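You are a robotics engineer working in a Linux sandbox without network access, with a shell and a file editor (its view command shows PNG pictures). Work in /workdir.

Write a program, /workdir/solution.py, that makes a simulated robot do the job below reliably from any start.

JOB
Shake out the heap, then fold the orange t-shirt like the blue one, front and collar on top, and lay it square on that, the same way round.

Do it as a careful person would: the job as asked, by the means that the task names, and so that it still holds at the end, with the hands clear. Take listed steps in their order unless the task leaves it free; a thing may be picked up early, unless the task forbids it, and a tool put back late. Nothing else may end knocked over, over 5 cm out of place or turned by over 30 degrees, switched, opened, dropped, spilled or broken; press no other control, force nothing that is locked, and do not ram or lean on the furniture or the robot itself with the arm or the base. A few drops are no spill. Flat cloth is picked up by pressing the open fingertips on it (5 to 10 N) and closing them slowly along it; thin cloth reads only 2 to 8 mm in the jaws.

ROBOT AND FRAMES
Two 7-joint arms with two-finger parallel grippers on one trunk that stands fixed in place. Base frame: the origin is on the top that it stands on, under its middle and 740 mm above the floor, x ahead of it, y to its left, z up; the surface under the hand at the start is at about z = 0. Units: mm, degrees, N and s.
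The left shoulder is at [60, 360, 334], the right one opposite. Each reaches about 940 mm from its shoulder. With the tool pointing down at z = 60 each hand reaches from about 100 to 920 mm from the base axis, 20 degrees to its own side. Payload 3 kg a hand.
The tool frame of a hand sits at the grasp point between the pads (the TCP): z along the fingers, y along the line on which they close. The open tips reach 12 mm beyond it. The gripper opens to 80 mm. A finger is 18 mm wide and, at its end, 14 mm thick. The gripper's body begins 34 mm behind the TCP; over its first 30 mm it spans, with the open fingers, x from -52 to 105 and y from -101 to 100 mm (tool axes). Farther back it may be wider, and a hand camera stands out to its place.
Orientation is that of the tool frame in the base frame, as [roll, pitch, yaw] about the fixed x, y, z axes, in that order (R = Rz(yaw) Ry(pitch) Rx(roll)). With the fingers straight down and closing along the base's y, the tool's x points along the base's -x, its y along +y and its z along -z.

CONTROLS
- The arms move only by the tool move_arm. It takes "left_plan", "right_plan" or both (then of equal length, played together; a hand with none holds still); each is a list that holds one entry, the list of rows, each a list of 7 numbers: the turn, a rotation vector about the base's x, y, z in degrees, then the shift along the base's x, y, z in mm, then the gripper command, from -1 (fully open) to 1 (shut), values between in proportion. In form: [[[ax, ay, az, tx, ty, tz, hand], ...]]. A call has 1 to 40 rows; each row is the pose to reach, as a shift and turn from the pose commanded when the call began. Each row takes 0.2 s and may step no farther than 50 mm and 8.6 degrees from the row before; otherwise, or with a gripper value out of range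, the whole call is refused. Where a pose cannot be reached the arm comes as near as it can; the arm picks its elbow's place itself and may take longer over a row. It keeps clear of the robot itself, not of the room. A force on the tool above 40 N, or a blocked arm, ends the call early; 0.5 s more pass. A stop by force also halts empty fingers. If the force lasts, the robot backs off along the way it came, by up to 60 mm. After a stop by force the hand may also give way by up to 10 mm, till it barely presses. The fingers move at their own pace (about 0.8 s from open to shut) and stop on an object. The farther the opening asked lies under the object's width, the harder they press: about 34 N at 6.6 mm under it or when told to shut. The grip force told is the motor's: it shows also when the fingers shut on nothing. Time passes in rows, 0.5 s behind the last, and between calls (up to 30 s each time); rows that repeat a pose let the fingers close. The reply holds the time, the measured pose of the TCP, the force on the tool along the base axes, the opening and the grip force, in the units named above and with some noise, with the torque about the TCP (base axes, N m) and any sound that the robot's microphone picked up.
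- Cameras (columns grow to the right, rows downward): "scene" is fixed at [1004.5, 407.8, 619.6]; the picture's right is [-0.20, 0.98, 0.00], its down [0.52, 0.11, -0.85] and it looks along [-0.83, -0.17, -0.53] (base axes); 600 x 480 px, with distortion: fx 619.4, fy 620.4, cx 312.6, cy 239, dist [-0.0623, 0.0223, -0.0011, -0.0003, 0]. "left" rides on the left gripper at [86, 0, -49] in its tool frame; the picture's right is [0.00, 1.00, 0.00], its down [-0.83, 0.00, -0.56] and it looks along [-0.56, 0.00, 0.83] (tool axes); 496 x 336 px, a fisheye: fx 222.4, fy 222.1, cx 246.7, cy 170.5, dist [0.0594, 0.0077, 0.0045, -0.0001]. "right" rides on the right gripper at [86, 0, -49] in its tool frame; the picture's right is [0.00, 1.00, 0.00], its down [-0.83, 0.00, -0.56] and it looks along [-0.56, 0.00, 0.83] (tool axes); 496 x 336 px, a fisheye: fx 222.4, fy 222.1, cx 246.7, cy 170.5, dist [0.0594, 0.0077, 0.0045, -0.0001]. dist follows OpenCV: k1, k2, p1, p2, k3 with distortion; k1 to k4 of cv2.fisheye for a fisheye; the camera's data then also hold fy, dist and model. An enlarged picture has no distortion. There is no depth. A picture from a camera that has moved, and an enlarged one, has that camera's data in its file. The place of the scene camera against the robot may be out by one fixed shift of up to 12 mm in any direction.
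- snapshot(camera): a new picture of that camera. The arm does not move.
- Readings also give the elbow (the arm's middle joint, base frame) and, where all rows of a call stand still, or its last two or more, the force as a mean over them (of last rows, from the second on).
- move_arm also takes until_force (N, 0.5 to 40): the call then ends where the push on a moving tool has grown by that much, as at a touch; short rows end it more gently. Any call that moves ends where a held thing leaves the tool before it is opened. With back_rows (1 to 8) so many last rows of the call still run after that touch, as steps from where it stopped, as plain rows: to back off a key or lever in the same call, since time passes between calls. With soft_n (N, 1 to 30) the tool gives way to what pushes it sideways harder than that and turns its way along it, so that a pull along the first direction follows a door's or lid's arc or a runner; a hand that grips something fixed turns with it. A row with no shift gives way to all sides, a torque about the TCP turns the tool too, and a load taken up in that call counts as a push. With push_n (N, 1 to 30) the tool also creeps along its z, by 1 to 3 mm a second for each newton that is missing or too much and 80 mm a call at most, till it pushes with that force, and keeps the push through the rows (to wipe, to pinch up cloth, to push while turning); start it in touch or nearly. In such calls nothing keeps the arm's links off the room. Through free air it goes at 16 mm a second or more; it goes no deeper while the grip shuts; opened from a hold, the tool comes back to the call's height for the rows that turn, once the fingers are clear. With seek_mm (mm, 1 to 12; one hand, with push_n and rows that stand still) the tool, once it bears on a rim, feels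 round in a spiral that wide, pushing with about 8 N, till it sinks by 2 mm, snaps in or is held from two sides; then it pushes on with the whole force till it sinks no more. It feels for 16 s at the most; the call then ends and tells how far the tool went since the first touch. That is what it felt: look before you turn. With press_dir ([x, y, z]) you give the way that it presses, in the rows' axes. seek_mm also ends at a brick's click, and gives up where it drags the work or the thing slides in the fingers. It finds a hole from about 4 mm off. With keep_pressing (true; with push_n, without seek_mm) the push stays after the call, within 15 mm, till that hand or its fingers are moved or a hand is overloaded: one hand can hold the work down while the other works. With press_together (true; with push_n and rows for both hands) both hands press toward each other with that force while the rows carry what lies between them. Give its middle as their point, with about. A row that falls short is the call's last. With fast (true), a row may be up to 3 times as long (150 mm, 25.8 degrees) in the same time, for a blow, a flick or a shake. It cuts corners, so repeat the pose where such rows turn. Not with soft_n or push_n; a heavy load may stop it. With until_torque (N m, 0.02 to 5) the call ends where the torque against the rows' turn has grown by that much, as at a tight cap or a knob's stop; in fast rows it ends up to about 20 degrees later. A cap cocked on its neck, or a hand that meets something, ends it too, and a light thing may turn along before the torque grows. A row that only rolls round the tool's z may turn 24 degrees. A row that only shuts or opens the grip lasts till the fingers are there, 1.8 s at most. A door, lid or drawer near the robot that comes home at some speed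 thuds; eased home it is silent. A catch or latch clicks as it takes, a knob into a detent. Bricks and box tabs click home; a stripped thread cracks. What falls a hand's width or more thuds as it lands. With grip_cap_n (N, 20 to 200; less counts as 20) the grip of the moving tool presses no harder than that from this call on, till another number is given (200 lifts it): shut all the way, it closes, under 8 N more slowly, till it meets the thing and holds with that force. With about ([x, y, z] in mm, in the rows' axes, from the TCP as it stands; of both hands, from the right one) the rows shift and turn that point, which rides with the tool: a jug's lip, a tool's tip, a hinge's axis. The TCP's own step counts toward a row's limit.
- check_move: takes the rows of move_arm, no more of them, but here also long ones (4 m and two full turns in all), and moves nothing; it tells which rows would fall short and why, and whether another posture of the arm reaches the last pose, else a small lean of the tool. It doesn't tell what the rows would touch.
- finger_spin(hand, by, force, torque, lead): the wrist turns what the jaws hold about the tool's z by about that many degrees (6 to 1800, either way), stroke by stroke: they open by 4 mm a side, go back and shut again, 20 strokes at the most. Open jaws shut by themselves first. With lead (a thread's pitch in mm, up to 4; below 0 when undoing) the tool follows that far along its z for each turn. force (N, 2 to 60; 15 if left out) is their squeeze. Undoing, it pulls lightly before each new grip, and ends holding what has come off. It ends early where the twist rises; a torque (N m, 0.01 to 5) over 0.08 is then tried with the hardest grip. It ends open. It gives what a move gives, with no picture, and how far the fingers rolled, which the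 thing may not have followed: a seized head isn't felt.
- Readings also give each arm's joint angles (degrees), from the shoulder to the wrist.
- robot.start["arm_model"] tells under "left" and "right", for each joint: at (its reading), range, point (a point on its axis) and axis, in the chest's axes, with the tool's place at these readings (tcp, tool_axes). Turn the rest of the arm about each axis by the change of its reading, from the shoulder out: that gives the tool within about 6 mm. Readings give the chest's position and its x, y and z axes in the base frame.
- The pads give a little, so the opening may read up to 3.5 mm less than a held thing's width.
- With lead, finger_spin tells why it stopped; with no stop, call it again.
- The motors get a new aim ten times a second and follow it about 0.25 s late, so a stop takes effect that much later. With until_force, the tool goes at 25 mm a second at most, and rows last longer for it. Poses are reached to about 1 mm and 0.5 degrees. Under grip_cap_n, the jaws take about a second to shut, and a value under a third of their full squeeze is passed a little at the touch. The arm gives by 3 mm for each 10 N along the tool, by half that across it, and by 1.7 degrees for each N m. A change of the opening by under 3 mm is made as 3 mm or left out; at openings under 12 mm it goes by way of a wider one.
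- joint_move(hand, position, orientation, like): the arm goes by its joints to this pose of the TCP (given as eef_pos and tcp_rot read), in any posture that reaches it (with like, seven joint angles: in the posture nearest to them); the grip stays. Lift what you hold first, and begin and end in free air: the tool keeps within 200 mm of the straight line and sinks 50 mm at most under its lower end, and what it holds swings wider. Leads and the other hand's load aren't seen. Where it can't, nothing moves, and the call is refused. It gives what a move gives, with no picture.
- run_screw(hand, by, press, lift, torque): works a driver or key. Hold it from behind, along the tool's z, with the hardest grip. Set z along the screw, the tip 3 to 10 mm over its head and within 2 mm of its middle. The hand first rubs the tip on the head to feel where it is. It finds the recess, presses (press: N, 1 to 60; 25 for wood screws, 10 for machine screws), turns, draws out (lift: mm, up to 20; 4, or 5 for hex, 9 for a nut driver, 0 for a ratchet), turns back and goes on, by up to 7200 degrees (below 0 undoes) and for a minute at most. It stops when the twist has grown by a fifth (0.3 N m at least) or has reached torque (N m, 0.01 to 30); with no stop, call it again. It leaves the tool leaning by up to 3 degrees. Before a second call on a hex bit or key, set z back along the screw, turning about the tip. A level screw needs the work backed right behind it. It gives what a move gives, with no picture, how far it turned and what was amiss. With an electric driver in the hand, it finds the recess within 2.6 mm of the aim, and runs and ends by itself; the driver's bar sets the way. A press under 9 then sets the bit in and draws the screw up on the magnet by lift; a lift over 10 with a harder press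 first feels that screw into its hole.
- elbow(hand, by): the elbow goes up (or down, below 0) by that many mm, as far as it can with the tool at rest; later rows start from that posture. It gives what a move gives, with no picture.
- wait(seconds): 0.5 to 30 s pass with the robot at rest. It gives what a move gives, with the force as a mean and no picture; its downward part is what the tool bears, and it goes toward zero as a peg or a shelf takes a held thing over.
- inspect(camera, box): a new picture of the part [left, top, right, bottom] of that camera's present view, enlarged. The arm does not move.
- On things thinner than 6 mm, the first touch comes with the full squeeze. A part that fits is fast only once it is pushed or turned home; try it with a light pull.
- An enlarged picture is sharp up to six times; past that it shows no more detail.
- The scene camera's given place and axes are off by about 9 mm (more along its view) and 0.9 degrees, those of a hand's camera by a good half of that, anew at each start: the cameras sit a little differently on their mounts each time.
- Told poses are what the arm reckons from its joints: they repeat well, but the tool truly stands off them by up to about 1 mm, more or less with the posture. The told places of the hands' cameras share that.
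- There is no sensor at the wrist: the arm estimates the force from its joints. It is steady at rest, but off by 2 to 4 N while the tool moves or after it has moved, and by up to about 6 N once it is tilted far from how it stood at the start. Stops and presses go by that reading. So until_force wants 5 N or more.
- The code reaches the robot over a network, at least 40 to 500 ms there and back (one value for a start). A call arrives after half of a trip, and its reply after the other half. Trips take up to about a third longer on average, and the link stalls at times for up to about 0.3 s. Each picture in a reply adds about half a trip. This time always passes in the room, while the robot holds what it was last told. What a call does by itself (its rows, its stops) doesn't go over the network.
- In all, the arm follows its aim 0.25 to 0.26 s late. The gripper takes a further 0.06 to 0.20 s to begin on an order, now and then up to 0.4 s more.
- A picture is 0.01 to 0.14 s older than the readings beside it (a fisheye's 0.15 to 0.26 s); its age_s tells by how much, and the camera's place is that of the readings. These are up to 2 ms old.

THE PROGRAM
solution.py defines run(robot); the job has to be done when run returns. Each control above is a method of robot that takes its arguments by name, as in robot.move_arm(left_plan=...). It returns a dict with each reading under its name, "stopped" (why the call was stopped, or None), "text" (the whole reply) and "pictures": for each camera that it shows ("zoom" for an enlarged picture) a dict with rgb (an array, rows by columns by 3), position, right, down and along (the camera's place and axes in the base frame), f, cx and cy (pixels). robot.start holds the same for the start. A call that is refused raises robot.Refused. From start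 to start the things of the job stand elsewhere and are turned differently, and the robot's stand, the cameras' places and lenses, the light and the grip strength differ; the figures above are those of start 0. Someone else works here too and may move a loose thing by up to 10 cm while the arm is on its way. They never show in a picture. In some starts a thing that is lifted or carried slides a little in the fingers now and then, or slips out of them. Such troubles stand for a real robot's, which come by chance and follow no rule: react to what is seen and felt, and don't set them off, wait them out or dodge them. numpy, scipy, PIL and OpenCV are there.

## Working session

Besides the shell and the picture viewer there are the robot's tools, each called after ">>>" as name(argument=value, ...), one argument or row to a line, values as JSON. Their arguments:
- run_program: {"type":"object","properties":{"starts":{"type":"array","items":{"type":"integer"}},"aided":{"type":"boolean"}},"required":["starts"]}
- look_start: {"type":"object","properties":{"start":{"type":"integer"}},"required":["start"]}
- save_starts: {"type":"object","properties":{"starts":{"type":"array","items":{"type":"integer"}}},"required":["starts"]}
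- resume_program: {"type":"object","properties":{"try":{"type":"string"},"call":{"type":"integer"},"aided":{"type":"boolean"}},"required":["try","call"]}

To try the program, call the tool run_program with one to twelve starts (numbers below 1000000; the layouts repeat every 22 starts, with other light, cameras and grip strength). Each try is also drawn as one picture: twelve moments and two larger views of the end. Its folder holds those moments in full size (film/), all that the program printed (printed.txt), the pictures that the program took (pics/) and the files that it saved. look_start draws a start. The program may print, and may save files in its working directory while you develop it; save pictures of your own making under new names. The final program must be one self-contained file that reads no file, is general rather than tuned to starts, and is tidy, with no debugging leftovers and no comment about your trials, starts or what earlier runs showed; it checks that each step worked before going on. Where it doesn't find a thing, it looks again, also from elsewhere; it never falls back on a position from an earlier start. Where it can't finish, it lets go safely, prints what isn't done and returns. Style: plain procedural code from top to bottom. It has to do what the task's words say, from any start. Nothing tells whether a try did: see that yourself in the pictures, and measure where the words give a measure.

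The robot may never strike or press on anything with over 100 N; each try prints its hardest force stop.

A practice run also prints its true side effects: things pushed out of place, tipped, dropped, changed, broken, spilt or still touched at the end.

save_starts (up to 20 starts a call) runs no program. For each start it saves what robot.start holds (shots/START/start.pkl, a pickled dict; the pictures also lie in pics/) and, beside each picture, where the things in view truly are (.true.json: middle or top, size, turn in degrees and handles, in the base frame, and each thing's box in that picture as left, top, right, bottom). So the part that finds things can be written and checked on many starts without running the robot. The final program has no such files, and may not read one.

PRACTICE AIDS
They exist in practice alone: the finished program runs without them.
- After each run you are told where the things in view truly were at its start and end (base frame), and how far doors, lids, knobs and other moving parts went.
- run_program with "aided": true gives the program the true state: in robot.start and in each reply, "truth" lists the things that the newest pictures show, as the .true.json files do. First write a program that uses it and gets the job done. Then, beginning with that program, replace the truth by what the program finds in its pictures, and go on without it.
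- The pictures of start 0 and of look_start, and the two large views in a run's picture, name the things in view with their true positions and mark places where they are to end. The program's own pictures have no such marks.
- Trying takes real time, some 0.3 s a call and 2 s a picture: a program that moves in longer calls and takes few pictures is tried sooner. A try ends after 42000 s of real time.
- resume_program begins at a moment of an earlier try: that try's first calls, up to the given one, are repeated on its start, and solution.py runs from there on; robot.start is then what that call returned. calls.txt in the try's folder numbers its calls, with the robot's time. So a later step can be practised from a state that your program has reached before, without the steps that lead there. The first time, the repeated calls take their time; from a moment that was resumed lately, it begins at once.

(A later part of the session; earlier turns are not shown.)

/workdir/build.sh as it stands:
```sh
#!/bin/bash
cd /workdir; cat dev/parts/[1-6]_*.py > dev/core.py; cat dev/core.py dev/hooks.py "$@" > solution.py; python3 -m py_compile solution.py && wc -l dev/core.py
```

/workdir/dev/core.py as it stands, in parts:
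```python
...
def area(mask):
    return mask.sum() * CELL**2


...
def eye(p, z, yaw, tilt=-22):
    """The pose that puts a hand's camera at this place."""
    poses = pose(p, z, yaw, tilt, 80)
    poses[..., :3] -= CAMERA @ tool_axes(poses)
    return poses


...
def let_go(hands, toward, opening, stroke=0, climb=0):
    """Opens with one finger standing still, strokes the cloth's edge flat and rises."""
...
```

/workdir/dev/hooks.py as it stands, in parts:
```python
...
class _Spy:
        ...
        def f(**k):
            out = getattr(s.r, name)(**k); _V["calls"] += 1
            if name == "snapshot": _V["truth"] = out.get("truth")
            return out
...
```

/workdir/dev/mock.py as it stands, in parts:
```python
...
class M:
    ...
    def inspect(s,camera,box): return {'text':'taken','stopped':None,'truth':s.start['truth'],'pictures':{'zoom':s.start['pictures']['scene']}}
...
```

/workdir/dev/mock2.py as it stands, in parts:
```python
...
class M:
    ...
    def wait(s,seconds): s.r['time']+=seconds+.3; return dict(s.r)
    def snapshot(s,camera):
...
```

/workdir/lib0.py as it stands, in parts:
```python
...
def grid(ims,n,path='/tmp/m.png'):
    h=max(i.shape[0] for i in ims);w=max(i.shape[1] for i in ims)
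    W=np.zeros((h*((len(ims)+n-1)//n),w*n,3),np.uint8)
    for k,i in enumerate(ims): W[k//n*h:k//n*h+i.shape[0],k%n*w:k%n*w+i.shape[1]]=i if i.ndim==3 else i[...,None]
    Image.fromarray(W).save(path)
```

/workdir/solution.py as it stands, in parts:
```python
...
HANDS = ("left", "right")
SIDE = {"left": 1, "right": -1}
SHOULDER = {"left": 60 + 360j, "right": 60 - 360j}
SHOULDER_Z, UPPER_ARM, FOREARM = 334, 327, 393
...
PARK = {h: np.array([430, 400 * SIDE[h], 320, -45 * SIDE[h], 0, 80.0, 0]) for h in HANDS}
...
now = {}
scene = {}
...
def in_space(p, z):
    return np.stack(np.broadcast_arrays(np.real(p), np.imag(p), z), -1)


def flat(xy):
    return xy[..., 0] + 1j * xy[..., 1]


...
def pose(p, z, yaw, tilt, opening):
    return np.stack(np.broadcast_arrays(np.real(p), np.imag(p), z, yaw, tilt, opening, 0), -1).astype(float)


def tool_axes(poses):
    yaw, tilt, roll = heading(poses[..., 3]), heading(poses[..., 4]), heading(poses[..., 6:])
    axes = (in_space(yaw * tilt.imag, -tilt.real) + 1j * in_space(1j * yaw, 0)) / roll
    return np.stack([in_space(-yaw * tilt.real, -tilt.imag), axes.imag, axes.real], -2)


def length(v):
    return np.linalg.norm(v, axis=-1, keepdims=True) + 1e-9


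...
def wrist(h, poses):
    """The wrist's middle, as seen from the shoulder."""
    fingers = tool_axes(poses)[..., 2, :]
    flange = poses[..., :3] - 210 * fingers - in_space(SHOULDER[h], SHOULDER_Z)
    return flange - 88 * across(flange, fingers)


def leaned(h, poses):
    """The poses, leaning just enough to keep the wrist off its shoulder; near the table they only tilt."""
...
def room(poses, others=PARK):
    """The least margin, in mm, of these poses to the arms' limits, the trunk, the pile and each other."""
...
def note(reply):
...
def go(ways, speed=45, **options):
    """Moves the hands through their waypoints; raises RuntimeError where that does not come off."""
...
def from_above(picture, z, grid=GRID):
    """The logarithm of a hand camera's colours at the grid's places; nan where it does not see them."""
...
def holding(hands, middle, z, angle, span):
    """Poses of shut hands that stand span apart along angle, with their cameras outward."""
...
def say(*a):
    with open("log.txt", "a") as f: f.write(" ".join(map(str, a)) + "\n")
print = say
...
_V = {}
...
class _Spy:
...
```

View /tmp/m.png

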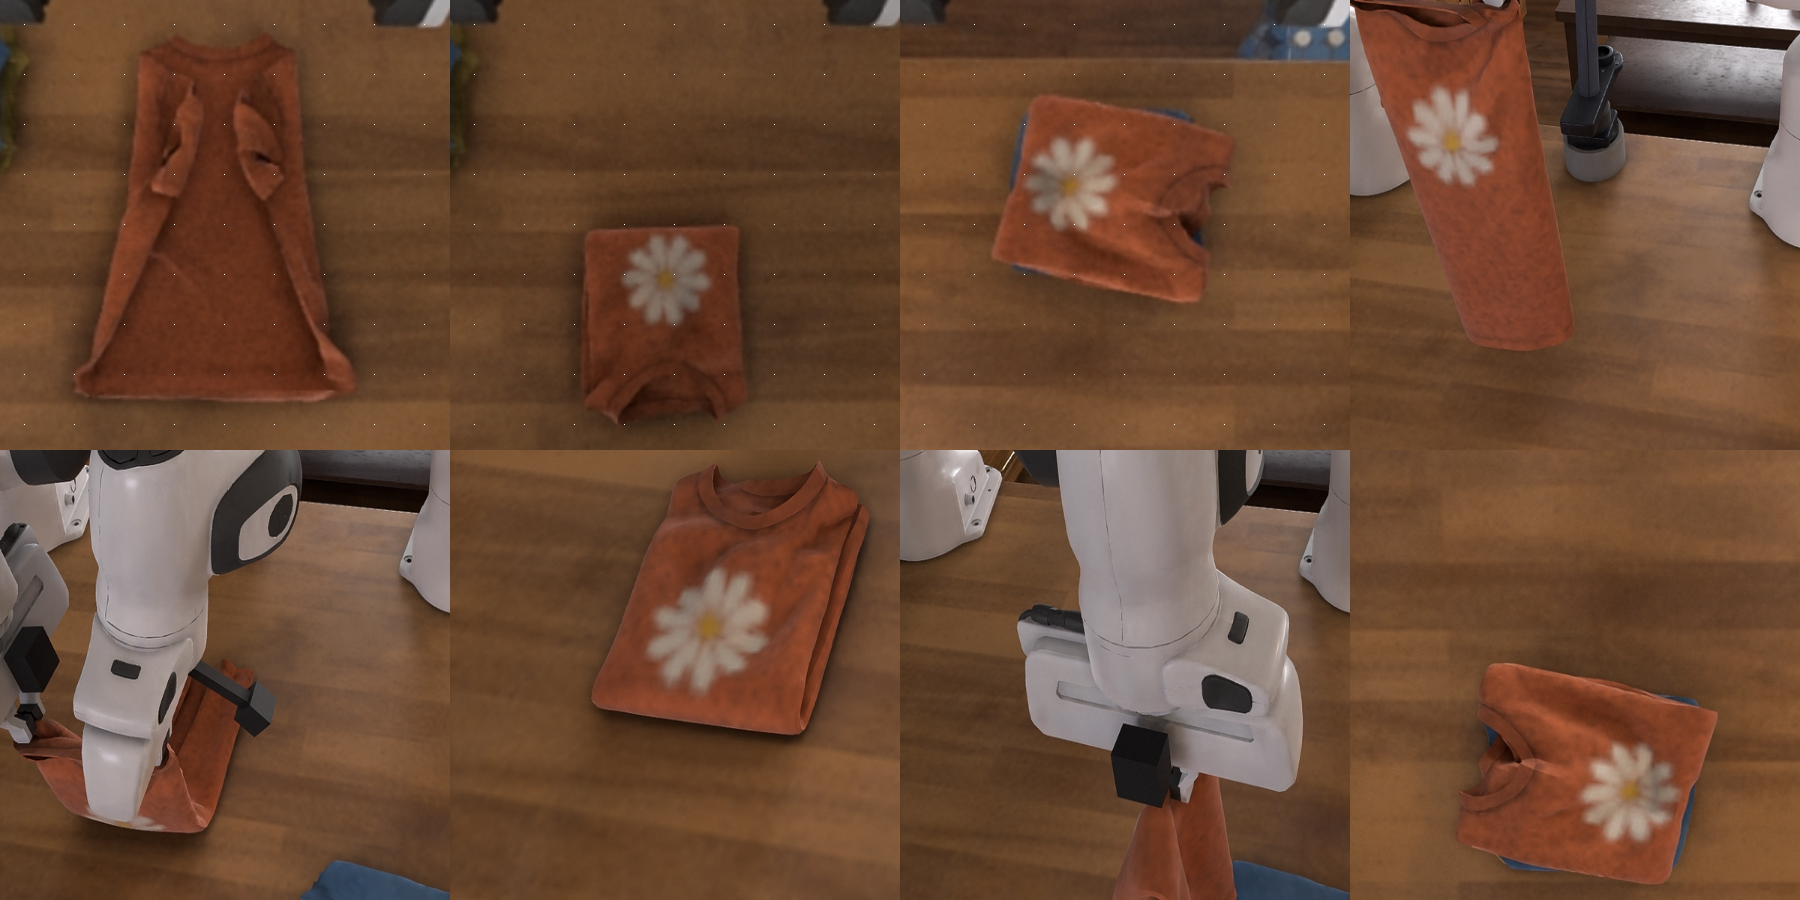

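```bash
cd /workdir && cat > dev/xlib.py <<'E'
def like(h, p):
    w = wrist(h, p); r = length(w)[0]; az = np.angle(flat(p) - SHOULDER[h], deg=True)
    up = np.degrees(np.arcsin(w[2] / r) + np.arccos((UPPER_ARM**2 + r**2 - FOREARM**2) / (2 * UPPER_ARM * r)))
    bend = 206.7 - np.degrees(np.arccos((UPPER_ARM**2 + FOREARM**2 - r**2) / (2 * UPPER_ARM * FOREARM)))
    return [-SIDE[h] * az, 75.4 - up, 0, bend, 0, 104.6 + up - bend, -SIDE[h] * (az - p[3])]
def st(tag, hs=HANDS):
    r = now["reply"]
    say(tag, f"t={r['time']:.1f} c={_V.get('calls')}", *[f"{h[0]}{now[h][:5].round(1).tolist()} F={r[h+'_wrist_force']} op={r[h+'_opening']}" for h in hs], r["stopped"] or "")
def jm(h, p):
    p = leaned(h, p); L = like(h, p)
    note(now["robot"].joint_move(hand=h, position=p[:3].tolist(), orientation=Rotation.from_matrix(tool_axes(p).T).as_euler("xyz", degrees=True).tolist(), like=[float(v) for v in L]))
_K = [0]
def keep(tag, ims):
    _K[0] += 1
    cv2.imwrite(f"x_{_K[0]:02d}_{tag}.png", np.hstack([cv2.resize(i, (int(i.shape[1] * 336 / i.shape[0]), 336)) for i in ims])[..., ::-1])
def views(tag, cams=("scene", "left", "right")):
    now["robot"].wait(seconds=0.5)
    keep(tag, [now["robot"].snapshot(camera=c)["pictures"][c]["rgb"] for c in cams]); st(tag)
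def topv(tag, h, c, half=225, z=6):
    now["robot"].wait(seconds=0.5); r = now["robot"].snapshot(camera=h); pic = r["pictures"][h]
    g = c - half - half * 1j + (2 * half / 336) * (np.arange(336)[:, None] + 1j * np.arange(336))
    keep(tag, [np.clip(np.exp(np.nan_to_num(from_above(pic, z, g))) * 1.4, 0, 255).astype("u1")[::-1, ::-1]])
    for t in r.get("truth") or []: say("  T", t["name"], t["centre"], t.get("yaw"), t.get("top_z"), t.get("own_corners"), t.get("neck"), t.get("lies_open"))
def start_x(robot):
    robot = _Spy(robot); now.update(robot=robot); note(robot.start)
    for h in HANDS: now[h][5] = robot.start[h + "_opening"] if robot.start[h + "_opening"] > 12 else 0
    scene.update(pile=(2000 + 0j, 1), pile_top=41, camera_error=np.zeros((2, 6)))
def ppinch(grips, inward, opening, z=13.4, direct=False):
    top = {h: pose(flat(g) - inward * opening / 2, np.array([130, 50, 22, z, z]), g[3], g[4], opening) for h, g in grips.items()}
    if not direct:
        for h in grips: jm(h, top[h][0])
    go({h: w[:2] for h, w in top.items()}, 100)
    go({h: w[2:] for h, w in top.items()}); st("down", grips)
    gaps = np.array([0.7 * opening, max(0.4 * opening, 12), 0, 0])
    go({h: pose(flat(g) - inward * gaps / 2, z, g[3], g[4], gaps) for h, g in grips.items()}); st("pinched", grips)
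def run(robot):
    start_x(robot)
    try: experiment()
    except Exception: say(traceback.format_exc()[-900:])
E
cat > dev/g1.py <<'E'
def tw(x, z, twist, span=156, lean=0, roll=0):
    out = {}
    for h in HANDS:
        twist, x, z, lean, roll = np.broadcast_arrays(twist, x, z, lean, roll)
        p = pose(x + 1j * SIDE[h] * span / 2, z, SIDE[h] * (twist - 90), 0, 0)
        p[..., 4] = lean * np.cos(np.radians(twist)); p[..., 6] = -SIDE[h] * (lean * np.sin(np.radians(twist)) * SGN + roll)
        out[h] = p
    return out
SGN = -1
def experiment():
    for h in HANDS: jm(h, PARK[h])
    ppinch(holding(HANDS, 600 + 2j, 0, 90, 156), -1, 28)
    go(tw(np.array([585, 520, 420, 380]), np.array([100, 220, 330, 440]), 0, lean=10)); views("v0")
    go(tw(np.array([380]), 440, 0, lean=10, roll=-55)); views("roll")
    go(tw(np.array([380]), 440, 0, lean=30))
    go(tw(380, 440, np.array([30, 60, 90]), lean=np.array([35, 40, 40]))); views("tw90")
    go(tw(380, 440, np.array([120, 150]), lean=np.array([40, 35]))); views("tw150")
    go(tw(380, np.array([400, 460, 400, 440]), 150, lean=35), 100); views("shaken")
    go(tw(380, 440, np.array([120, 90, 60, 30, 0]), lean=np.array([40, 40, 40, 35, 10]))); views("back")
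E
cat > /tmp/chk.py <<'E'
exec(open('/workdir/solution.py').read())
scene.update(pile=(2000 + 0j, 1), pile_top=41)
for a,l,r in((0,10,0),(0,10,-55),(30,35,0),(60,40,0),(90,40,0),(120,40,0),(150,35,0)):
    p=tw(np.array([380]),440,a,lean=l,roll=r); import builtins
    builtins.print(a,room(p),[tool_axes(p[h])[0,2].round(2) for h in HANDS], leaned('left',p['left']).round())
E
./build.sh dev/xlib.py dev/g1.py && python3 /tmp/chk.py
```

```text
1122 dev/core.py
0 [97.67556264] [array([ 0.  , -0.17, -0.98]), array([ 0.  ,  0.17, -0.98])] [[380.  78. 440. -90.  10.   0.  -0.]]
0 [77.63147204] [array([ 0.82, -0.1 , -0.56]), array([ 0.82,  0.1 , -0.56])] [[380.  78. 440. -90.  10.   0.  55.]]
30 [35.0825879] [array([ 0.5 , -0.27, -0.82]), array([ 0.5 ,  0.27, -0.82])] [[380.  78. 440. -60.  30.   0.  17.]]
60 [-105.55504556] [array([ 0.53,  0.35, -0.77]), array([ 0.53, -0.35, -0.77])] [[380.  78. 440. -30.  20.   0.  35.]]
90 [-98.26902632] [array([ 0.  ,  0.64, -0.77]), array([ 0.  , -0.64, -0.77])] [[380.  78. 440.   0.   0.   0.  40.]]
120 [-105.55504556] [array([-0.53,  0.35, -0.77]), array([-0.53, -0.35, -0.77])] [[380.  78. 440.  30. -20.   0.  35.]]
150 [1.12136694] [array([-0.5 , -0.27, -0.82]), array([-0.5 ,  0.27, -0.82])] [[380.  78. 440.  60. -30.   0.  17.]]
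```

```bash
cd /workdir && sed -i 's/^SGN = -1/SGN = 1/' dev/g1.py && ./build.sh dev/xlib.py dev/g1.py && python3 /tmp/chk.py
cat > xs.py <<'E'
from lib0 import *
import glob,sys
fs=sorted(glob.glob(f'runs/{sys.argv[1]}*/x_*.png')); n=int(sys.argv[2]) if len(sys.argv)>2 else 1
ims=[cv2.putText(np.array(Image.open(f).convert('RGB')),f.split('/')[1].split('start')[1]+' '+f.split('/')[-1][2:-4],(3,14),0,.5,(255,255,0),1) for f in fs]
W=max(i.shape[1] for i in ims)*n; rows=[[]]
for i in ims:
    if sum(j.shape[1] for j in rows[-1])+i.shape[1]>W: rows.append([])
    rows[-1].append(i)
grid([np.hstack(r) for r in rows],1)
im=Image.open('/tmp/m.png'); k=min(1,1500/max(im.size)); im.resize((int(im.size[0]*k),int(im.size[1]*k)),Image.LANCZOS).save('/tmp/m.png')
E
```

```text
1122 dev/core.py
0 [97.67556264] [array([ 0.  , -0.17, -0.98]), array([ 0.  ,  0.17, -0.98])] [[380.  78. 440. -90.  10.   0.  -0.]]
0 [77.63147204] [array([ 0.82, -0.1 , -0.56]), array([ 0.82,  0.1 , -0.56])] [[380.  78. 440. -90.  10.   0.  55.]]
30 [112.29035184] [array([-0.02, -0.57, -0.82]), array([-0.02,  0.57, -0.82])] [[380.  78. 440. -60.  30.   0. -17.]]
60 [83.9426541] [array([-0.04, -0.63, -0.77]), array([-0.04,  0.63, -0.77])] [[380.  78. 440. -30.  20.   0. -35.]]
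90 [64.17289288] [array([ 0.  , -0.64, -0.77]), array([ 0.  ,  0.64, -0.77])] [[380.  78. 440.   0.   0.   0. -40.]]
120 [83.9426541] [array([ 0.04, -0.63, -0.77]), array([ 0.04,  0.63, -0.77])] [[380.  78. 440.  30. -20.   0. -35.]]
150 [32.39477009] [array([ 0.02, -0.57, -0.82]), array([ 0.02,  0.57, -0.82])] [[380.  78. 440.  60. -30.   0. -17.]]
```

>>> resume_program(
  try="008_start186",
  call=43,
  aided=true,
)

```text
start 186: the program ran to its end; ended at 111 s after 8 calls; force stops 0; side effects: toddler tee is still touched; picture: runs/022_start186/film.png
truly, at the start (base frame, mm): orange t-shirt middle [363.0, 434.0, 33.0], its own corners (two of the hem, then the upper outer ends) [[416.0, 344.0, 3.0], [404.0, 433.0, 1.0], [422.0, 515.0, 4.0], [277.0, 381.0, 1.0]], the middle of its top edge [305.0, 517.0, 11.0], 23% lying open; folded blue t-shirt middle [584.0, 299.0, 30.0], turned 175.0 degrees; folded yellow t-shirt middle [589.0, 294.0, 10.0], turned 172.0 degrees
truly, at the end (base frame, mm): orange t-shirt middle [462.0, 8.0, 15.0], its own corners (two of the hem, then the upper outer ends) [[273.0, -141.0, 2.0], [280.0, 146.0, 7.0], [554.0, 160.0, 1.0], [534.0, -138.0, 1.0]], the middle of its top edge [610.0, 24.0, 41.0], 82% lying open; folded blue t-shirt middle [584.0, 299.0, 30.0], turned 175.0 degrees; folded yellow t-shirt middle [589.0, 294.0, 10.0], turned 172.0 degrees
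```

```bash
cd /workdir && cat runs/022_start186/log.txt
```

```text
   elbow off left 96 [421.0, 420.0, 380.0, -60.0, 0.0, 80.0, -0.0] [18.9, -38.0, -24.0, 144.1, -14.9, 72.1, -55.8]
down t=108.3 c=6 l[614.6, 79.7, 15.9, -90.0, 10.1] F=[-2.4, 0.3, 5.4] op=27.7 r[614.3, -76.2, 15.6, 90.0, 10.0] F=[1.8, -1.5, 5.1] op=28.1 
pinched t=109.8 c=7 l[602.0, 79.7, 16.0, -90.1, 10.2] F=[2.1, 0.3, 10.1] op=2.5 r[601.4, -75.7, 15.8, 90.2, 10.1] F=[2.4, -0.8, 9.9] op=0.0 
Traceback (most recent call last):
  File "solution.py", line 1247, in run
    try: experiment()
         ~~~~~~~~~~^^
  File "solution.py", line 1261, in experiment
    go(tw(np.array([585, 520, 420, 380]), np.array([100, 220, 330, 440]), 0, lean=10)); views("v0")
    ~~^^^^^^^^^^^^^^^^^^^^^^^^^^^^^^^^^^^^^^^^^^^^^^^^^^^^^^^^^^^^^^^^^^^^^^^^^^^^^^^^
  File "solution.py", line 215, in go
    raise RuntimeError(now["reply"]["stopped"])
RuntimeError: stopped in row 3 (right hand): the held thing left the tool; the commanded pose is now the measured one
```

```bash
cd /workdir && cat > dev/g2.py <<'E'
def trial(x, out, opening, z, steps, tilt=0):
    E = {"left": 146, "right": -141}; y = {h: E[h] + SIDE[h] * (out - opening) for h in HANDS}
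    def P(z, g): return {h: pose(x + 1j * (y[h] + SIDE[h] * np.asarray(g) / 2), z, 0, tilt, g) for h in HANDS}
    def rd(): r = now["reply"]; return " ".join(f"z{now[h][2]} F{r[h+'_wrist_force'][2]} op{r[h+'_opening']}" for h in HANDS)
    say("TRIAL", x, "out", out, "open", opening, "z", z, "steps", steps, "tilt", tilt)
    try:
        go(P(np.array([60, 22, z, z]), opening)); say("   down", rd())
        go(P(z, np.r_[np.linspace(opening, 12, steps + 1)[1:], 0, 0])); say("   shut", rd())
        go(P(np.array([50.]), 0)); say("   up  ", rd())
        keep(f"{x}", [now["robot"].snapshot(camera=c)["pictures"][c]["rgb"][130:, 130:370] for c in HANDS])
    except RuntimeError as e: say("   ", e, rd())
    go(P(np.array([20, 20, 20, 20, 60]), np.array([0, 20, 40, 40, 40])))
def experiment():
    for h in HANDS: jm(h, PARK[h])
    for h in HANDS: jm(h, pose(460 + 130j * SIDE[h], 130, 0, 0, 40))
    trial(460, -8, 28, 13.4, 2)
    trial(405, -8, 40, 13.4, 2)
    trial(350, 4, 40, 13.4, 2)
    trial(295, -8, 28, 13.4, 6)
    topv("end", "left", 400 + 100j)
E
./build.sh dev/xlib.py dev/g2.py
```

```text
1122 dev/core.py
```

>>> resume_program(
  try="008_start186",
  call=43,
  aided=true,
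)

```text
start 186: the program ran to its end; ended at 113 s after 11 calls; force stops 0; side effects: toddler tee is still touched; picture: runs/023_start186/film.png
truly, at the start (base frame, mm): orange t-shirt middle [363.0, 434.0, 33.0], its own corners (two of the hem, then the upper outer ends) [[416.0, 344.0, 3.0], [404.0, 433.0, 1.0], [422.0, 515.0, 4.0], [277.0, 381.0, 1.0]], the middle of its top edge [305.0, 517.0, 11.0], 23% lying open; folded blue t-shirt middle [584.0, 299.0, 30.0], turned 175.0 degrees; folded yellow t-shirt middle [589.0, 294.0, 10.0], turned 172.0 degrees
truly, at the end (base frame, mm): orange t-shirt middle [462.0, 5.0, 5.0], its own corners (two of the hem, then the upper outer ends) [[271.0, -141.0, 2.0], [280.0, 148.0, 7.0], [523.0, 170.0, 1.0], [527.0, -136.0, 1.0]], the middle of its top edge [631.0, -1.0, 2.0], 87% lying open; folded yellow t-shirt middle [589.0, 294.0, 10.0], turned 172.0 degrees; folded blue t-shirt middle [584.0, 299.0, 30.0], turned 175.0 degrees
```

```bash
cd /workdir && cat runs/023_start186/log.txt; python3 xs.py 023 2
```

```text
   elbow off left 96 [421.0, 420.0, 380.0, -60.0, 0.0, 80.0, -0.0] [18.9, -38.0, -24.0, 144.1, -14.9, 72.1, -55.8]
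TRIAL 460 out -8 open 28 z 13.4 steps 2 tilt 0
   down z15.1 F6.0 op27.6 z14.7 F4.0 op28.1
   shut z14.9 F7.9 op1.8 z14.5 F8.7 op3.9
   up   z46.7 F0.0 op1.7 z46.8 F2.0 op3.9
TRIAL 405 out -8 open 40 z 13.4 steps 2 tilt 0
   down z15.0 F7.3 op39.6 z14.4 F7.8 op40.4
    no room for the move z15.0 F7.3 op39.6 z14.4 F7.8 op40.4
Traceback (most recent call last):
  File "solution.py", line 1247, in run
    try: experiment()
         ~~~~~~~~~~^^
  File "solution.py", line 1265, in experiment
    trial(405, -8, 40, 13.4, 2)
    ~~~~~^^^^^^^^^^^^^^^^^^^^^^
  File "solution.py", line 1260, in trial
    go(P(np.array([20, 20, 20, 20, 60]), np.array([0, 20, 40, 40, 40])))
    ~~^^^^^^^^^^^^^^^^^^^^^^^^^^^^^^^^^^^^^^^^^^^^^^^^^^^^^^^^^^^^^^^^^^
  File "solution.py", line 203, in go
    raise RuntimeError("no room for the move")
RuntimeError: no room for the move
```

View /tmp/m.png

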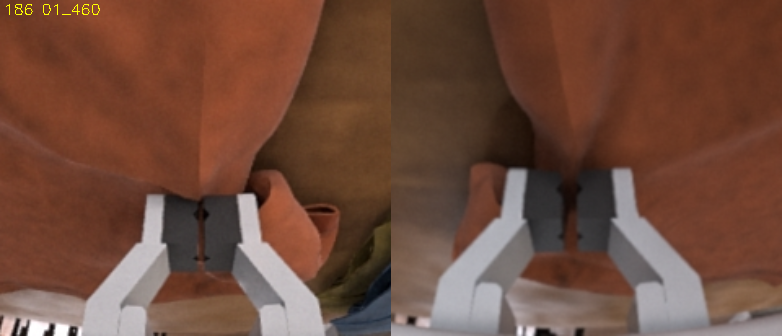

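```bash
cd /workdir && cat > dev/g2.py <<'E'
def trial(x, out, opening, z, steps, tilt=0):
    E = {"left": 146, "right": -141}; y = {h: E[h] + SIDE[h] * (out - opening) for h in HANDS}
    X = {"left": x, "right": x - 110 if x > 380 else x + 110}
    def P(z, g, o=0): return {h: pose(X[h] + 1j * (y[h] + SIDE[h] * (np.asarray(g) / 2 + o)), z, -180 * SIDE[h] * (X[h] > 380), tilt, g) for h in HANDS}
    def rd(): r = now["reply"]; return " | ".join(f"z{now[h][2]} F{r[h+'_wrist_force'][2]} op{r[h+'_opening']}" for h in HANDS)
    say("TRIAL", x, "out", out, "open", opening, "z", z, "steps", steps, "tilt", tilt)
    if abs(now["left"][3] - P(1, 1)["left"][3]) > 20:
        for h in HANDS: jm(h, PARK[h])
        for h in HANDS: jm(h, P(130, opening)[h])
    try:
        go(P(np.array([60, 22, z, z]), opening)); say("   down", rd())
        go(P(z, np.r_[np.linspace(opening, 12, steps + 1)[1:], 0, 0])); say("   shut", rd())
        go(P(np.array([50.]), 0)); say("   up  ", rd())
    except RuntimeError as e: say("   ", e, rd())
    go(P(np.array([20, 20, 20, 20, 60]), np.array([0, 20, 40, 40, 40])))
def experiment():
    trial(460, -8, 40, 13.4, 2)
    trial(405, 4, 40, 13.4, 2)
    trial(350, -8, 28, 13.4, 6)
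    trial(295, -12, 40, 11, 3)
    trial(350, -50, 40, 11, 3)
    trial(295, -50, 40, 13.4, 3)
E
./build.sh dev/xlib.py dev/g2.py
```

```text
1122 dev/core.py
```

>>> resume_program(
  try="008_start186",
  call=43,
  aided=true,
)

```text
start 186: the program ran to its end; ended at 149 s after 27 calls; force stops 3, the hardest at 57 N; side effects: none; picture: runs/024_start186/film.png
truly, at the start (base frame, mm): orange t-shirt middle [363.0, 434.0, 33.0], its own corners (two of the hem, then the upper outer ends) [[416.0, 344.0, 3.0], [404.0, 433.0, 1.0], [422.0, 515.0, 4.0], [277.0, 381.0, 1.0]], the middle of its top edge [305.0, 517.0, 11.0], 23% lying open; folded blue t-shirt middle [584.0, 299.0, 30.0], turned 175.0 degrees; folded yellow t-shirt middle [589.0, 294.0, 10.0], turned 172.0 degrees
truly, at the end (base frame, mm): orange t-shirt middle [455.0, 9.0, 6.0], its own corners (two of the hem, then the upper outer ends) [[268.0, -130.0, 9.0], [288.0, 132.0, 2.0], [518.0, 164.0, 1.0], [514.0, -131.0, 1.0]], the middle of its top edge [627.0, 1.0, 2.0], 85% lying open; folded blue t-shirt middle [584.0, 299.0, 30.0], turned 175.0 degrees; folded yellow t-shirt middle [589.0, 294.0, 10.0], turned 172.0 degrees
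```

```bash
cd /workdir && cat runs/024_start186/log.txt
```

```text
   elbow off left 96 [421.0, 420.0, 380.0, -60.0, 0.0, 80.0, -0.0] [18.9, -38.0, -24.0, 144.1, -14.9, 72.1, -55.8]
TRIAL 460 out -8 open 40 z 13.4 steps 2 tilt 0
   down z15.3 F4.0 op39.6 | z14.7 F5.0 op39.9
   shut z15.1 F8.2 op3.6 | z14.7 F7.4 op3.6
   up   z46.3 F-0.9 op3.2 | z47.9 F1.3 op3.2
TRIAL 405 out 4 open 40 z 13.4 steps 2 tilt 0
   down z15.0 F5.8 op40.0 | z14.7 F5.4 op40.4
   shut z14.8 F6.2 op3.6 | z14.5 F10.5 op2.3
   up   z46.1 F-0.7 op3.5 | z47.3 F1.1 op2.3
TRIAL 350 out -8 open 28 z 13.4 steps 6 tilt 0
   down z14.9 F3.9 op28.5 | z14.7 F4.5 op28.3
   shut z14.9 F9.5 op3.6 | z14.6 F6.2 op3.4
   up   z45.9 F0.3 op3.5 | z46.8 F1.0 op3.4
TRIAL 295 out -12 open 40 z 11 steps 3 tilt 0
    stopped in row 5 (left hand): the force on the tool passed its limit at 49 N (the readings are from after the stop); the commanded pose is now the measured one z15.7 F3.8 op39.5 | z15.0 F4.1 op40.2
TRIAL 350 out -50 open 40 z 11 steps 3 tilt 0
    stopped in row 5 (left hand): the force on the tool passed its limit at 47 N (the readings are from after the stop); the commanded pose is now the measured one z15.5 F3.2 op30.6 | z14.8 F4.5 op40.3
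TRIAL 295 out -50 open 40 z 13.4 steps 3 tilt 0
   down z16.2 F3.4 op39.5 | z15.0 F5.7 op40.3
    stopped in row 5 (left hand): the force on the tool passed its limit at 57 N (the readings are from after the stop); the commanded pose is now the measured one z15.5 F3.3 op3.8 | z15.1 F2.5 op3.8
```

```bash
cd /workdir
python3 - <<'E'
s=open('/workdir/dev/xlib.py').read()
a=s.index('def ppinch'); b=s.index('def run(')
s=s[:a]+'''_go = go
def go(ways, speed=45, **o):
    _go(ways, speed, **o)
    for h, w in ways.items():
        now[h] = leaned(h, np.array(w, ndmin=2))[-1].copy()
    for h in HANDS:
        if h not in ways and h in _A: now[h] = _A[h].copy()
        _A[h] = now[h].copy()
        now["turn", h] = Rotation.from_matrix(tool_axes(now[h]).T)
_A = {}
_jm = jm
def jm(h, p): _A.pop(h, None); _jm(h, p)
def st(tag, hs=HANDS):
    r = now["reply"]
    say(tag, f"t={r['time']:.1f} c={_V.get('calls')}", *[f"{h[0]}{r[h+'_eef_pos']} F={r[h+'_wrist_force']} op={r[h+'_opening']}" for h in hs], r["stopped"] or "")
def ppinch(grips, inward, opening, z=13.4, direct=False):
    z = z + 0.15 * abs(list(grips.values())[0][4])
    top = {h: pose(flat(g) - inward * opening / 2, z + np.array([116, 36, 9, 5, 2.5, 0]), g[3], g[4], opening) for h, g in grips.items()}
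    if not direct:
        for h in grips: jm(h, top[h][0])
    go({h: w[:2] for h, w in top.items()}, 100)
    go({h: w[2:] for h, w in top.items()}); st("down", grips)
    gaps = np.r_[np.linspace(opening, 12, 5)[1:], 0, 0]
    go({h: pose(flat(g) - inward * gaps / 2, z + np.array([0, 0, 0, 0, 1, 1]), g[3], g[4], gaps) for h, g in grips.items()}); st("pinched", grips)
'''+s[b:]
open('/workdir/dev/xlib.py','w').write(s)
E
sed -i 's/ppinch(holding(HANDS, 600 + 2j, 0, 90, 156), -1, 28)/ppinch(holding(HANDS, 586 + 2j, 0, 90, 156), -1, 36)/' dev/g1.py; ./build.sh dev/xlib.py dev/g1.py
```

```text
1122 dev/core.py
```

>>> resume_program(
  try="008_start186",
  call=43,
  aided=true,
)

```text
start 186: the program ran to its end; ended at 148 s after 38 calls; force stops 0; side effects: toddler tee is still touched; picture: runs/025_start186/film.png
truly, at the start (base frame, mm): orange t-shirt middle [363.0, 434.0, 33.0], its own corners (two of the hem, then the upper outer ends) [[416.0, 344.0, 3.0], [404.0, 433.0, 1.0], [422.0, 515.0, 4.0], [277.0, 381.0, 1.0]], the middle of its top edge [305.0, 517.0, 11.0], 23% lying open; folded blue t-shirt middle [584.0, 299.0, 30.0], turned 175.0 degrees; folded yellow t-shirt middle [589.0, 294.0, 10.0], turned 172.0 degrees
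truly, at the end (base frame, mm): orange t-shirt middle [378.0, 1.0, 283.0], its own corners (two of the hem, then the upper outer ends) [[330.0, -112.0, 92.0], [337.0, 116.0, 94.0], [425.0, 114.0, 323.0], [422.0, -85.0, 310.0]], the middle of its top edge [401.0, 2.0, 417.0], 13% lying open
```

```bash
cd /workdir && cat runs/025_start186/log.txt | cut -c1-200; python3 xs.py 025 1
```

```text
   elbow off left 96 [421.0, 420.0, 380.0, -60.0, 0.0, 80.0, -0.0] [18.9, -38.0, -24.0, 144.1, -14.9, 72.1, -55.8]
down t=108.5 c=6 l[603.8, 80.3, 16.1] F=[-1.3, 0.3, 2.0] op=35.5 r[604.1, -77.1, 16.0] F=[1.3, 0.1, 3.5] op=36.1 
pinched t=110.3 c=7 l[585.3, 80.0, 16.7] F=[0.7, 0.3, 0.5] op=4.4 r[585.5, -76.3, 16.8] F=[3.0, 0.5, 2.3] op=3.9 
v0 t=114.4 c=12 l[379.7, 78.1, 440.4] F=[0.9, 1.2, -1.8] op=4.4 r[380.6, -78.3, 440.4] F=[-0.5, -0.2, 0.8] op=3.9 
   elbow off left 218 [380.0, 78.0, 440.0, -90.0, 10.0, 0.0, 55.0] [7.7, -54.2, 38.7, 160.7, -4.3, 18.9, -34.5]
roll t=118.9 c=17 l[379.6, 78.3, 439.9] F=[2.2, 3.6, 0.6] op=4.2 r[380.2, -77.8, 440.8] F=[1.8, 0.2, 3.2] op=3.5 
tw90 t=128.0 c=23 l[379.9, 77.8, 440.5] F=[-0.8, -1.0, -1.1] op=3.8 r[380.2, -78.1, 440.4] F=[2.5, 2.2, 1.1] op=3.2 
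tw150 t=133.2 c=28 l[379.8, 77.6, 439.9] F=[-0.2, -1.5, -1.0] op=3.6 r[380.3, -77.5, 440.1] F=[3.3, 2.8, 2.1] op=3.1 
shaken t=136.7 c=33 l[379.1, 77.9, 440.8] F=[0.5, -1.3, -1.7] op=3.6 r[380.0, -77.8, 440.7] F=[0.2, 4.5, 2.5] op=3.1 
back t=146.1 c=38 l[379.6, 78.1, 440.4] F=[-0.2, 0.0, -1.1] op=3.5 r[379.3, -78.1, 439.8] F=[-0.1, 0.7, 1.4] op=2.9 
```

View /tmp/m.png

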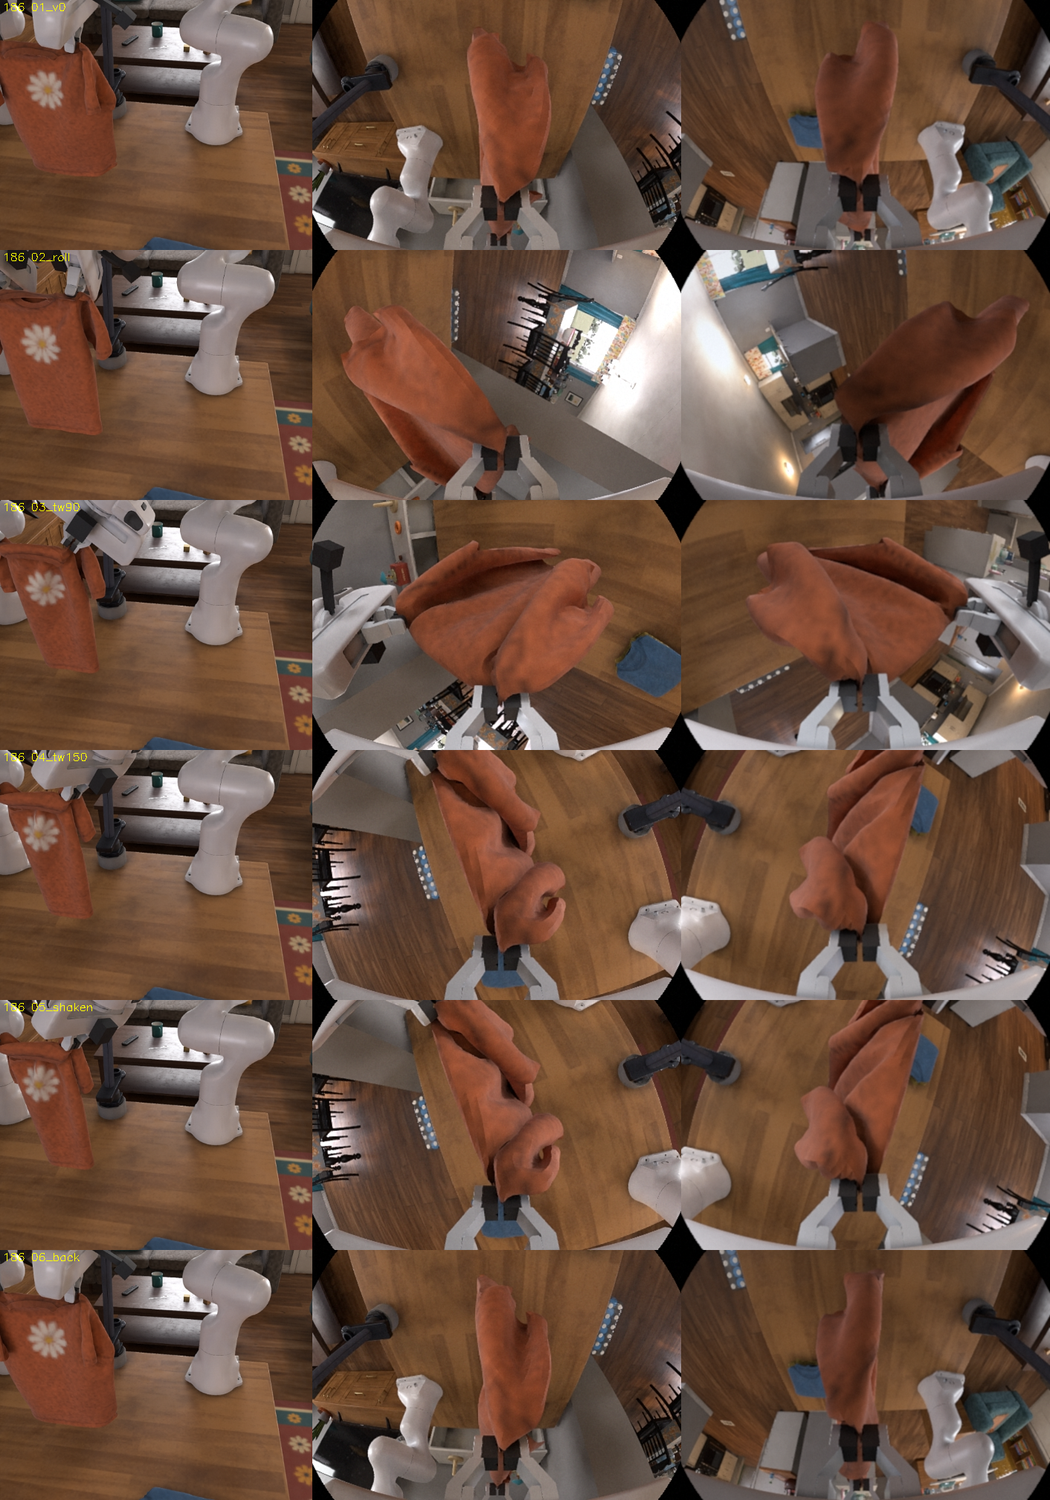

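```bash
cd /workdir
cat > dev/g3.py <<'E'
def experiment():
    for h in HANDS: jm(h, PARK[h])
    ppinch(holding(HANDS, 320 + 2j, 0, 90, 250), 1, 36)
    H = lambda x, z: holding(HANDS, np.array(x) + 0j, np.array(z), 90, 256)
    go(H([360, 480, 480, 330, 190], [90, 230, 440, 450, 420]), 90); st("hang")
    go(H([190, 190, 215, 500, 530], [420, 390, 335, 50, 22])); st("laid")
    let_go(HANDS, 1, 32)
    jm("right", PARK["right"]); jm("left", eye(350, 560, -90))
    topv("flat", "left", 350 + 0j, 260)
E
./build.sh dev/xlib.py dev/g3.py
```

```text
1122 dev/core.py
```

>>> resume_program(
  try="008_start186",
  call=43,
  aided=true,
)

```text
start 186: the program ran to its end; ended at 124 s after 14 calls; force stops 0; side effects: none; picture: runs/026_start186/film.png
truly, at the start (base frame, mm): orange t-shirt middle [363.0, 434.0, 33.0], its own corners (two of the hem, then the upper outer ends) [[416.0, 344.0, 3.0], [404.0, 433.0, 1.0], [422.0, 515.0, 4.0], [277.0, 381.0, 1.0]], the middle of its top edge [305.0, 517.0, 11.0], 23% lying open; folded blue t-shirt middle [584.0, 299.0, 30.0], turned 175.0 degrees; folded yellow t-shirt middle [589.0, 294.0, 10.0], turned 172.0 degrees
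truly, at the end (base frame, mm): orange t-shirt middle [388.0, 14.0, 6.0], its own corners (two of the hem, then the upper outer ends) [[517.0, -144.0, 7.0], [504.0, 146.0, 7.0], [289.0, 212.0, 3.0], [310.0, -146.0, 1.0]], the middle of its top edge [221.0, 8.0, 4.0], 81% lying open
```

```bash
cd /workdir && d=$(ls -d runs/* | tail -1); echo $d; cat $d/log.txt | cut -c1-250; tail -5 $d/calls.txt; python3 xs.py ${d:5:3} 1
```

```text
runs/026_start186
   elbow off left 96 [421.0, 420.0, 380.0, -60.0, 0.0, 80.0, -0.0] [18.9, -38.0, -24.0, 144.1, -14.9, 72.1, -55.8]
down t=106.6 c=6 l[301.8, 126.2, 15.5] F=[-0.3, 2.4, 5.2] op=35.5 r[302.2, -123.2, 14.8] F=[0.8, -0.9, 7.3] op=36.1 
pinched t=108.5 c=7 l[320.4, 126.4, 15.5] F=[-1.9, 0.6, 8.2] op=3.9 r[320.8, -123.3, 15.3] F=[-1.0, 0.7, 4.4] op=3.9 
hang t=111.7 c=8 l[190.5, 128.0, 420.4] F=[-0.9, 0.8, 0.1] op=3.8 r[189.8, -129.1, 420.3] F=[0.4, 1.2, 1.1] op=3.9 
laid t=115.2 c=9 l[530.0, 127.9, 21.8] F=[-1.5, 0.5, 0.7] op=3.9 r[530.1, -128.2, 22.3] F=[-0.4, -0.5, 3.4] op=3.9 
   release t=115 l[530, 128, 22, -90, 0] op 3.9 r[530, -128, 22, 90, 0] op 3.9
  T orange t-shirt [388.0, 14.0, 6.0] None 29.0 [[517.0, -144.0, 7.0], [504.0, 146.0, 7.0], [289.0, 212.0, 3.0], [310.0, -146.0, 1.0]] [221.0, 8.0, 4.0] 0.81
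53 117.3 s move_arm
54 119.5 s joint_move
55 122.2 s joint_move
56 123.3 s wait
57 123.5 s snapshot
```

View /tmp/m.png

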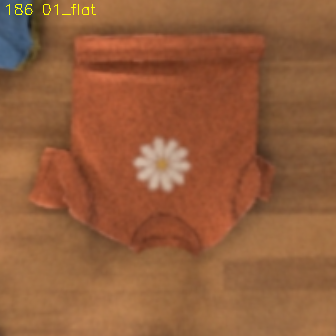

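```bash
cd /workdir && cat >> dev/xlib.py <<'E'
def lp(h, p, z, yaw, lean, opening):
    """lean: complex, degrees, toward which the wrist leans"""
    p, z, yaw, lean, opening = np.broadcast_arrays(p, z, yaw, lean, opening); out = []
    for p_, z_, y_, l_, o_ in zip(*map(np.ravel, (p, z, yaw, lean, opening))):
        R = Rotation.from_rotvec(in_space(1j * l_, 0), degrees=True).as_matrix() @ tool_axes(pose(0j, 0, y_, 0, 0)).T
        side, closing, fingers = R.T
        yw = (np.angle(-flat(side), deg=True) - y_ + 180) % 360 - 180 + y_
        tilt, roll = np.degrees([-np.arcsin(side[2]), np.arctan2(closing[2], -fingers[2])])
        out.append([np.real(p_), np.imag(p_), z_, yw, tilt, o_, roll])
    return np.array(out).reshape(*p.shape, 7)
E
cat > dev/g4.py <<'E'
Y0 = 8
def two(x, z, half, lean, spin, op=0):
    return {h: lp(h, np.array(x) + 1j * (Y0 + SIDE[h] * np.array(half)), np.array(z), -SIDE[h] * (90 + np.array(spin)), 1j * SIDE[h] * np.array(lean), np.array(op)) for h in HANDS}
def experiment():
    X = 262
    jm("left", PARK["left"])
    ppinch({"left": two(X, 0, 66, 0, 90)["left"]}, -1j, 40)
    go({"left": two(X, [30, 45, 55], [68, 72, 76], [0, 15, 35], [90, 45, 0])["left"]})
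    ppinch({"right": two(X, 0, 66, 0, 90)["right"]}, 1j, 40)
    go({"right": two(X, [30, 45, 55], [68, 72, 76], [0, 15, 35], [90, 45, 0])["right"]}); st("both")
    go(two([300, 400, 400], [120, 230, 440], 77, 40, 0)); views("l40", ("scene", "left"))
    go(two([400], 440, 80, 65, 0)); views("l65", ("scene", "left"))
    go(two([400], 440, 76, 20, 0)); views("l20", ("scene", "left"))
    go(two(400 - np.array([52, 52, -46, -114, -142]), np.array([410, 370, 300, 215, 170]) - 25, 77, 40, 0)); views("mid", ("scene", "left"))
    go(two(400 - np.array([-112, -42, 10, 40]), [165, 140, 90, 36], 77, [40, 40, 36, 32], [0, 20, 60, 90])); views("end", ("scene", "left"))
    go(two(360, [36, 36, 60, 130], [77, 77, 100, 130], [32, 32, 32, 20], 90, [16, 16, 16, 16]))
    jm("right", PARK["right"]); jm("left", eye(400, 420, -90))
    topv("packet", "left", 400 + 0j, 150, 20)
    keep("side", [now["robot"].inspect(camera="scene", box=[0, 240, 300, 480])["pictures"]["zoom"]["rgb"]])
E
cat > /tmp/chk.py <<'E'
exec(open('/workdir/solution.py').read()); import builtins
scene.update(pile=(2000 + 0j, 1), pile_top=41); P=builtins.print
L=two(262,55,76,35,0)['left']
for a in ([262,14,86,0,90],[262,14,66,0,90],[262,30,68,0,90],[262,45,72,15,45]): P(a,room({'left':L,'right':two(*a)['right']}))
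P(room(two(400 - np.array([-112, -42, 10, 40]), [165, 140, 90, 36], 77, [40, 40, 36, 32], [0, 20, 60, 90])), two(360,36,77,32,90), tool_axes(two(360,36,77,32,90)['left']).round(2))
E
./build.sh dev/xlib.py dev/g4.py; python3 /tmp/chk.py
```

```text
1122 dev/core.py
[262, 14, 86, 0, 90] 32.86816289502775
[262, 14, 66, 0, 90] 27.29036302892301
[262, 30, 68, 0, 90] 25.508215366031777
[262, 45, 72, 15, 45] 32.86816289502775
[133.28362829 117.56347048 -16.43933134 -58.        ] {'left': array([ 3.60000000e+02,  8.50000000e+01,  3.60000000e+01, -1.80000000e+02,
        3.71828943e-15,  0.00000000e+00,  3.20000000e+01]), 'right': array([ 3.60000000e+02, -6.90000000e+01,  3.60000000e+01,  1.80000000e+02,
        3.71828943e-15,  0.00000000e+00, -3.20000000e+01])} [[ 1.    0.   -0.  ]
 [ 0.   -0.85  0.53]
 [ 0.   -0.53 -0.85]]
```

```bash
cd /workdir && echo 'def leaned(h, p): return p' >> dev/xlib.py && ./build.sh dev/xlib.py dev/g4.py; python3 /tmp/chk.py | cut -c1-80
cat > last.sh <<'E'
#!/bin/bash
cd /workdir; d=$(ls -d runs/* | tail -1); t=${d:5:3}; for e in runs/${t}_*; do echo $e; cut -c1-${2:-220} $e/log.txt; done; tail -1 $d/calls.txt; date; python3 xs.py $t ${1:-2}
E
chmod +x last.sh
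```

```text
1122 dev/core.py
[262, 14, 86, 0, 90] 8.587798499990356
[262, 14, 66, 0, 90] 8.587798499990356
[262, 30, 68, 0, 90] 8.587798499990356
[262, 45, 72, 15, 45] 8.587798499990356
[133.28362829 117.56347048  63.85069662  35.34228647] {'left': array([ 3.6000000
        3.71828943e-15,  0.00000000e+00,  3.20000000e+01]), 'right': array([ 3.6
        3.71828943e-15,  0.00000000e+00, -3.20000000e+01])} [[ 1.    0.   -0.  ]
 [ 0.   -0.85  0.53]
 [ 0.   -0.53 -0.85]]
```

>>> resume_program(
  try="026_start186",
  call=54,
  aided=true,
)

```text
start 186: the program ran to its end; ended at 147 s after 11 calls; force stops 0; side effects: toddler tee is still touched; picture: runs/027_start186/film.png
truly, at the start (base frame, mm): orange t-shirt middle [363.0, 434.0, 33.0], its own corners (two of the hem, then the upper outer ends) [[416.0, 344.0, 3.0], [404.0, 433.0, 1.0], [422.0, 515.0, 4.0], [277.0, 381.0, 1.0]], the middle of its top edge [305.0, 517.0, 11.0], 23% lying open; folded blue t-shirt middle [584.0, 299.0, 30.0], turned 175.0 degrees; folded yellow t-shirt middle [589.0, 294.0, 10.0], turned 172.0 degrees
truly, at the end (base frame, mm): orange t-shirt middle [365.0, 15.0, 12.0], its own corners (two of the hem, then the upper outer ends) [[491.0, -138.0, 7.0], [475.0, 148.0, 7.0], [246.0, 165.0, 5.0], [280.0, -134.0, 1.0]], the middle of its top edge [222.0, 15.0, 23.0], 68% lying open; folded blue t-shirt middle [584.0, 299.0, 30.0], turned 175.0 degrees; folded yellow t-shirt middle [589.0, 294.0, 10.0], turned 172.0 degrees
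```

```bash
cd /workdir && ./last.sh 2
```

```text
runs/027_start186
down t=127.1 c=4 l[262.3, 93.9, 15.1] F=[-0.7, 1.0, 4.9] op=40.0 
pinched t=129.0 c=5 l[262.2, 73.9, 15.3] F=[-1.1, 1.5, 2.8] op=3.6 
down t=139.3 c=9 r[262.5, -77.9, 15.9] F=[-0.8, -1.0, 8.9] op=40.2 
pinched t=141.3 c=10 r[262.1, -58.0, 16.2] F=[-0.2, -1.8, 5.1] op=4.2 
both t=146.9 c=11 l[262.7, 83.4, 55.3] F=[-0.4, 0.9, -0.4] op=3.6 r[261.3, -68.4, 55.3] F=[-0.7, 1.3, 0.2] op=4.0 
Traceback (most recent call last):
  File "solution.py", line 1263, in run
    try: experiment()
         ~~~~~~~~~~^^
  File "solution.py", line 1286, in experiment
    go(two([300, 400, 400], [120, 230, 440], 77, 40, 0)); views("l40", ("scene", "left"))
    ~~^^^^^^^^^^^^^^^^^^^^^^^^^^^^^^^^^^^^^^^^^^^^^^^^^^
  File "solution.py", line 1239, in go
    _go(ways, speed, **o)
    ~~~^^^^^^^^^^^^^^^^^^
  File "solution.py", line 203, in go
    raise RuntimeError("no room for the move")
RuntimeError: no room for the move

65 146.9 s move_arm
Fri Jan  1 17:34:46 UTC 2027Traceback (most recent call last):
  File "/workdir/xs.py", line 5, in <module>
    W=max(i.shape[1] for i in ims)*n; rows=[[]]
      ~~~^^^^^^^^^^^^^^^^^^^^^^^^^
ValueError: max() iterable argument is empty
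```

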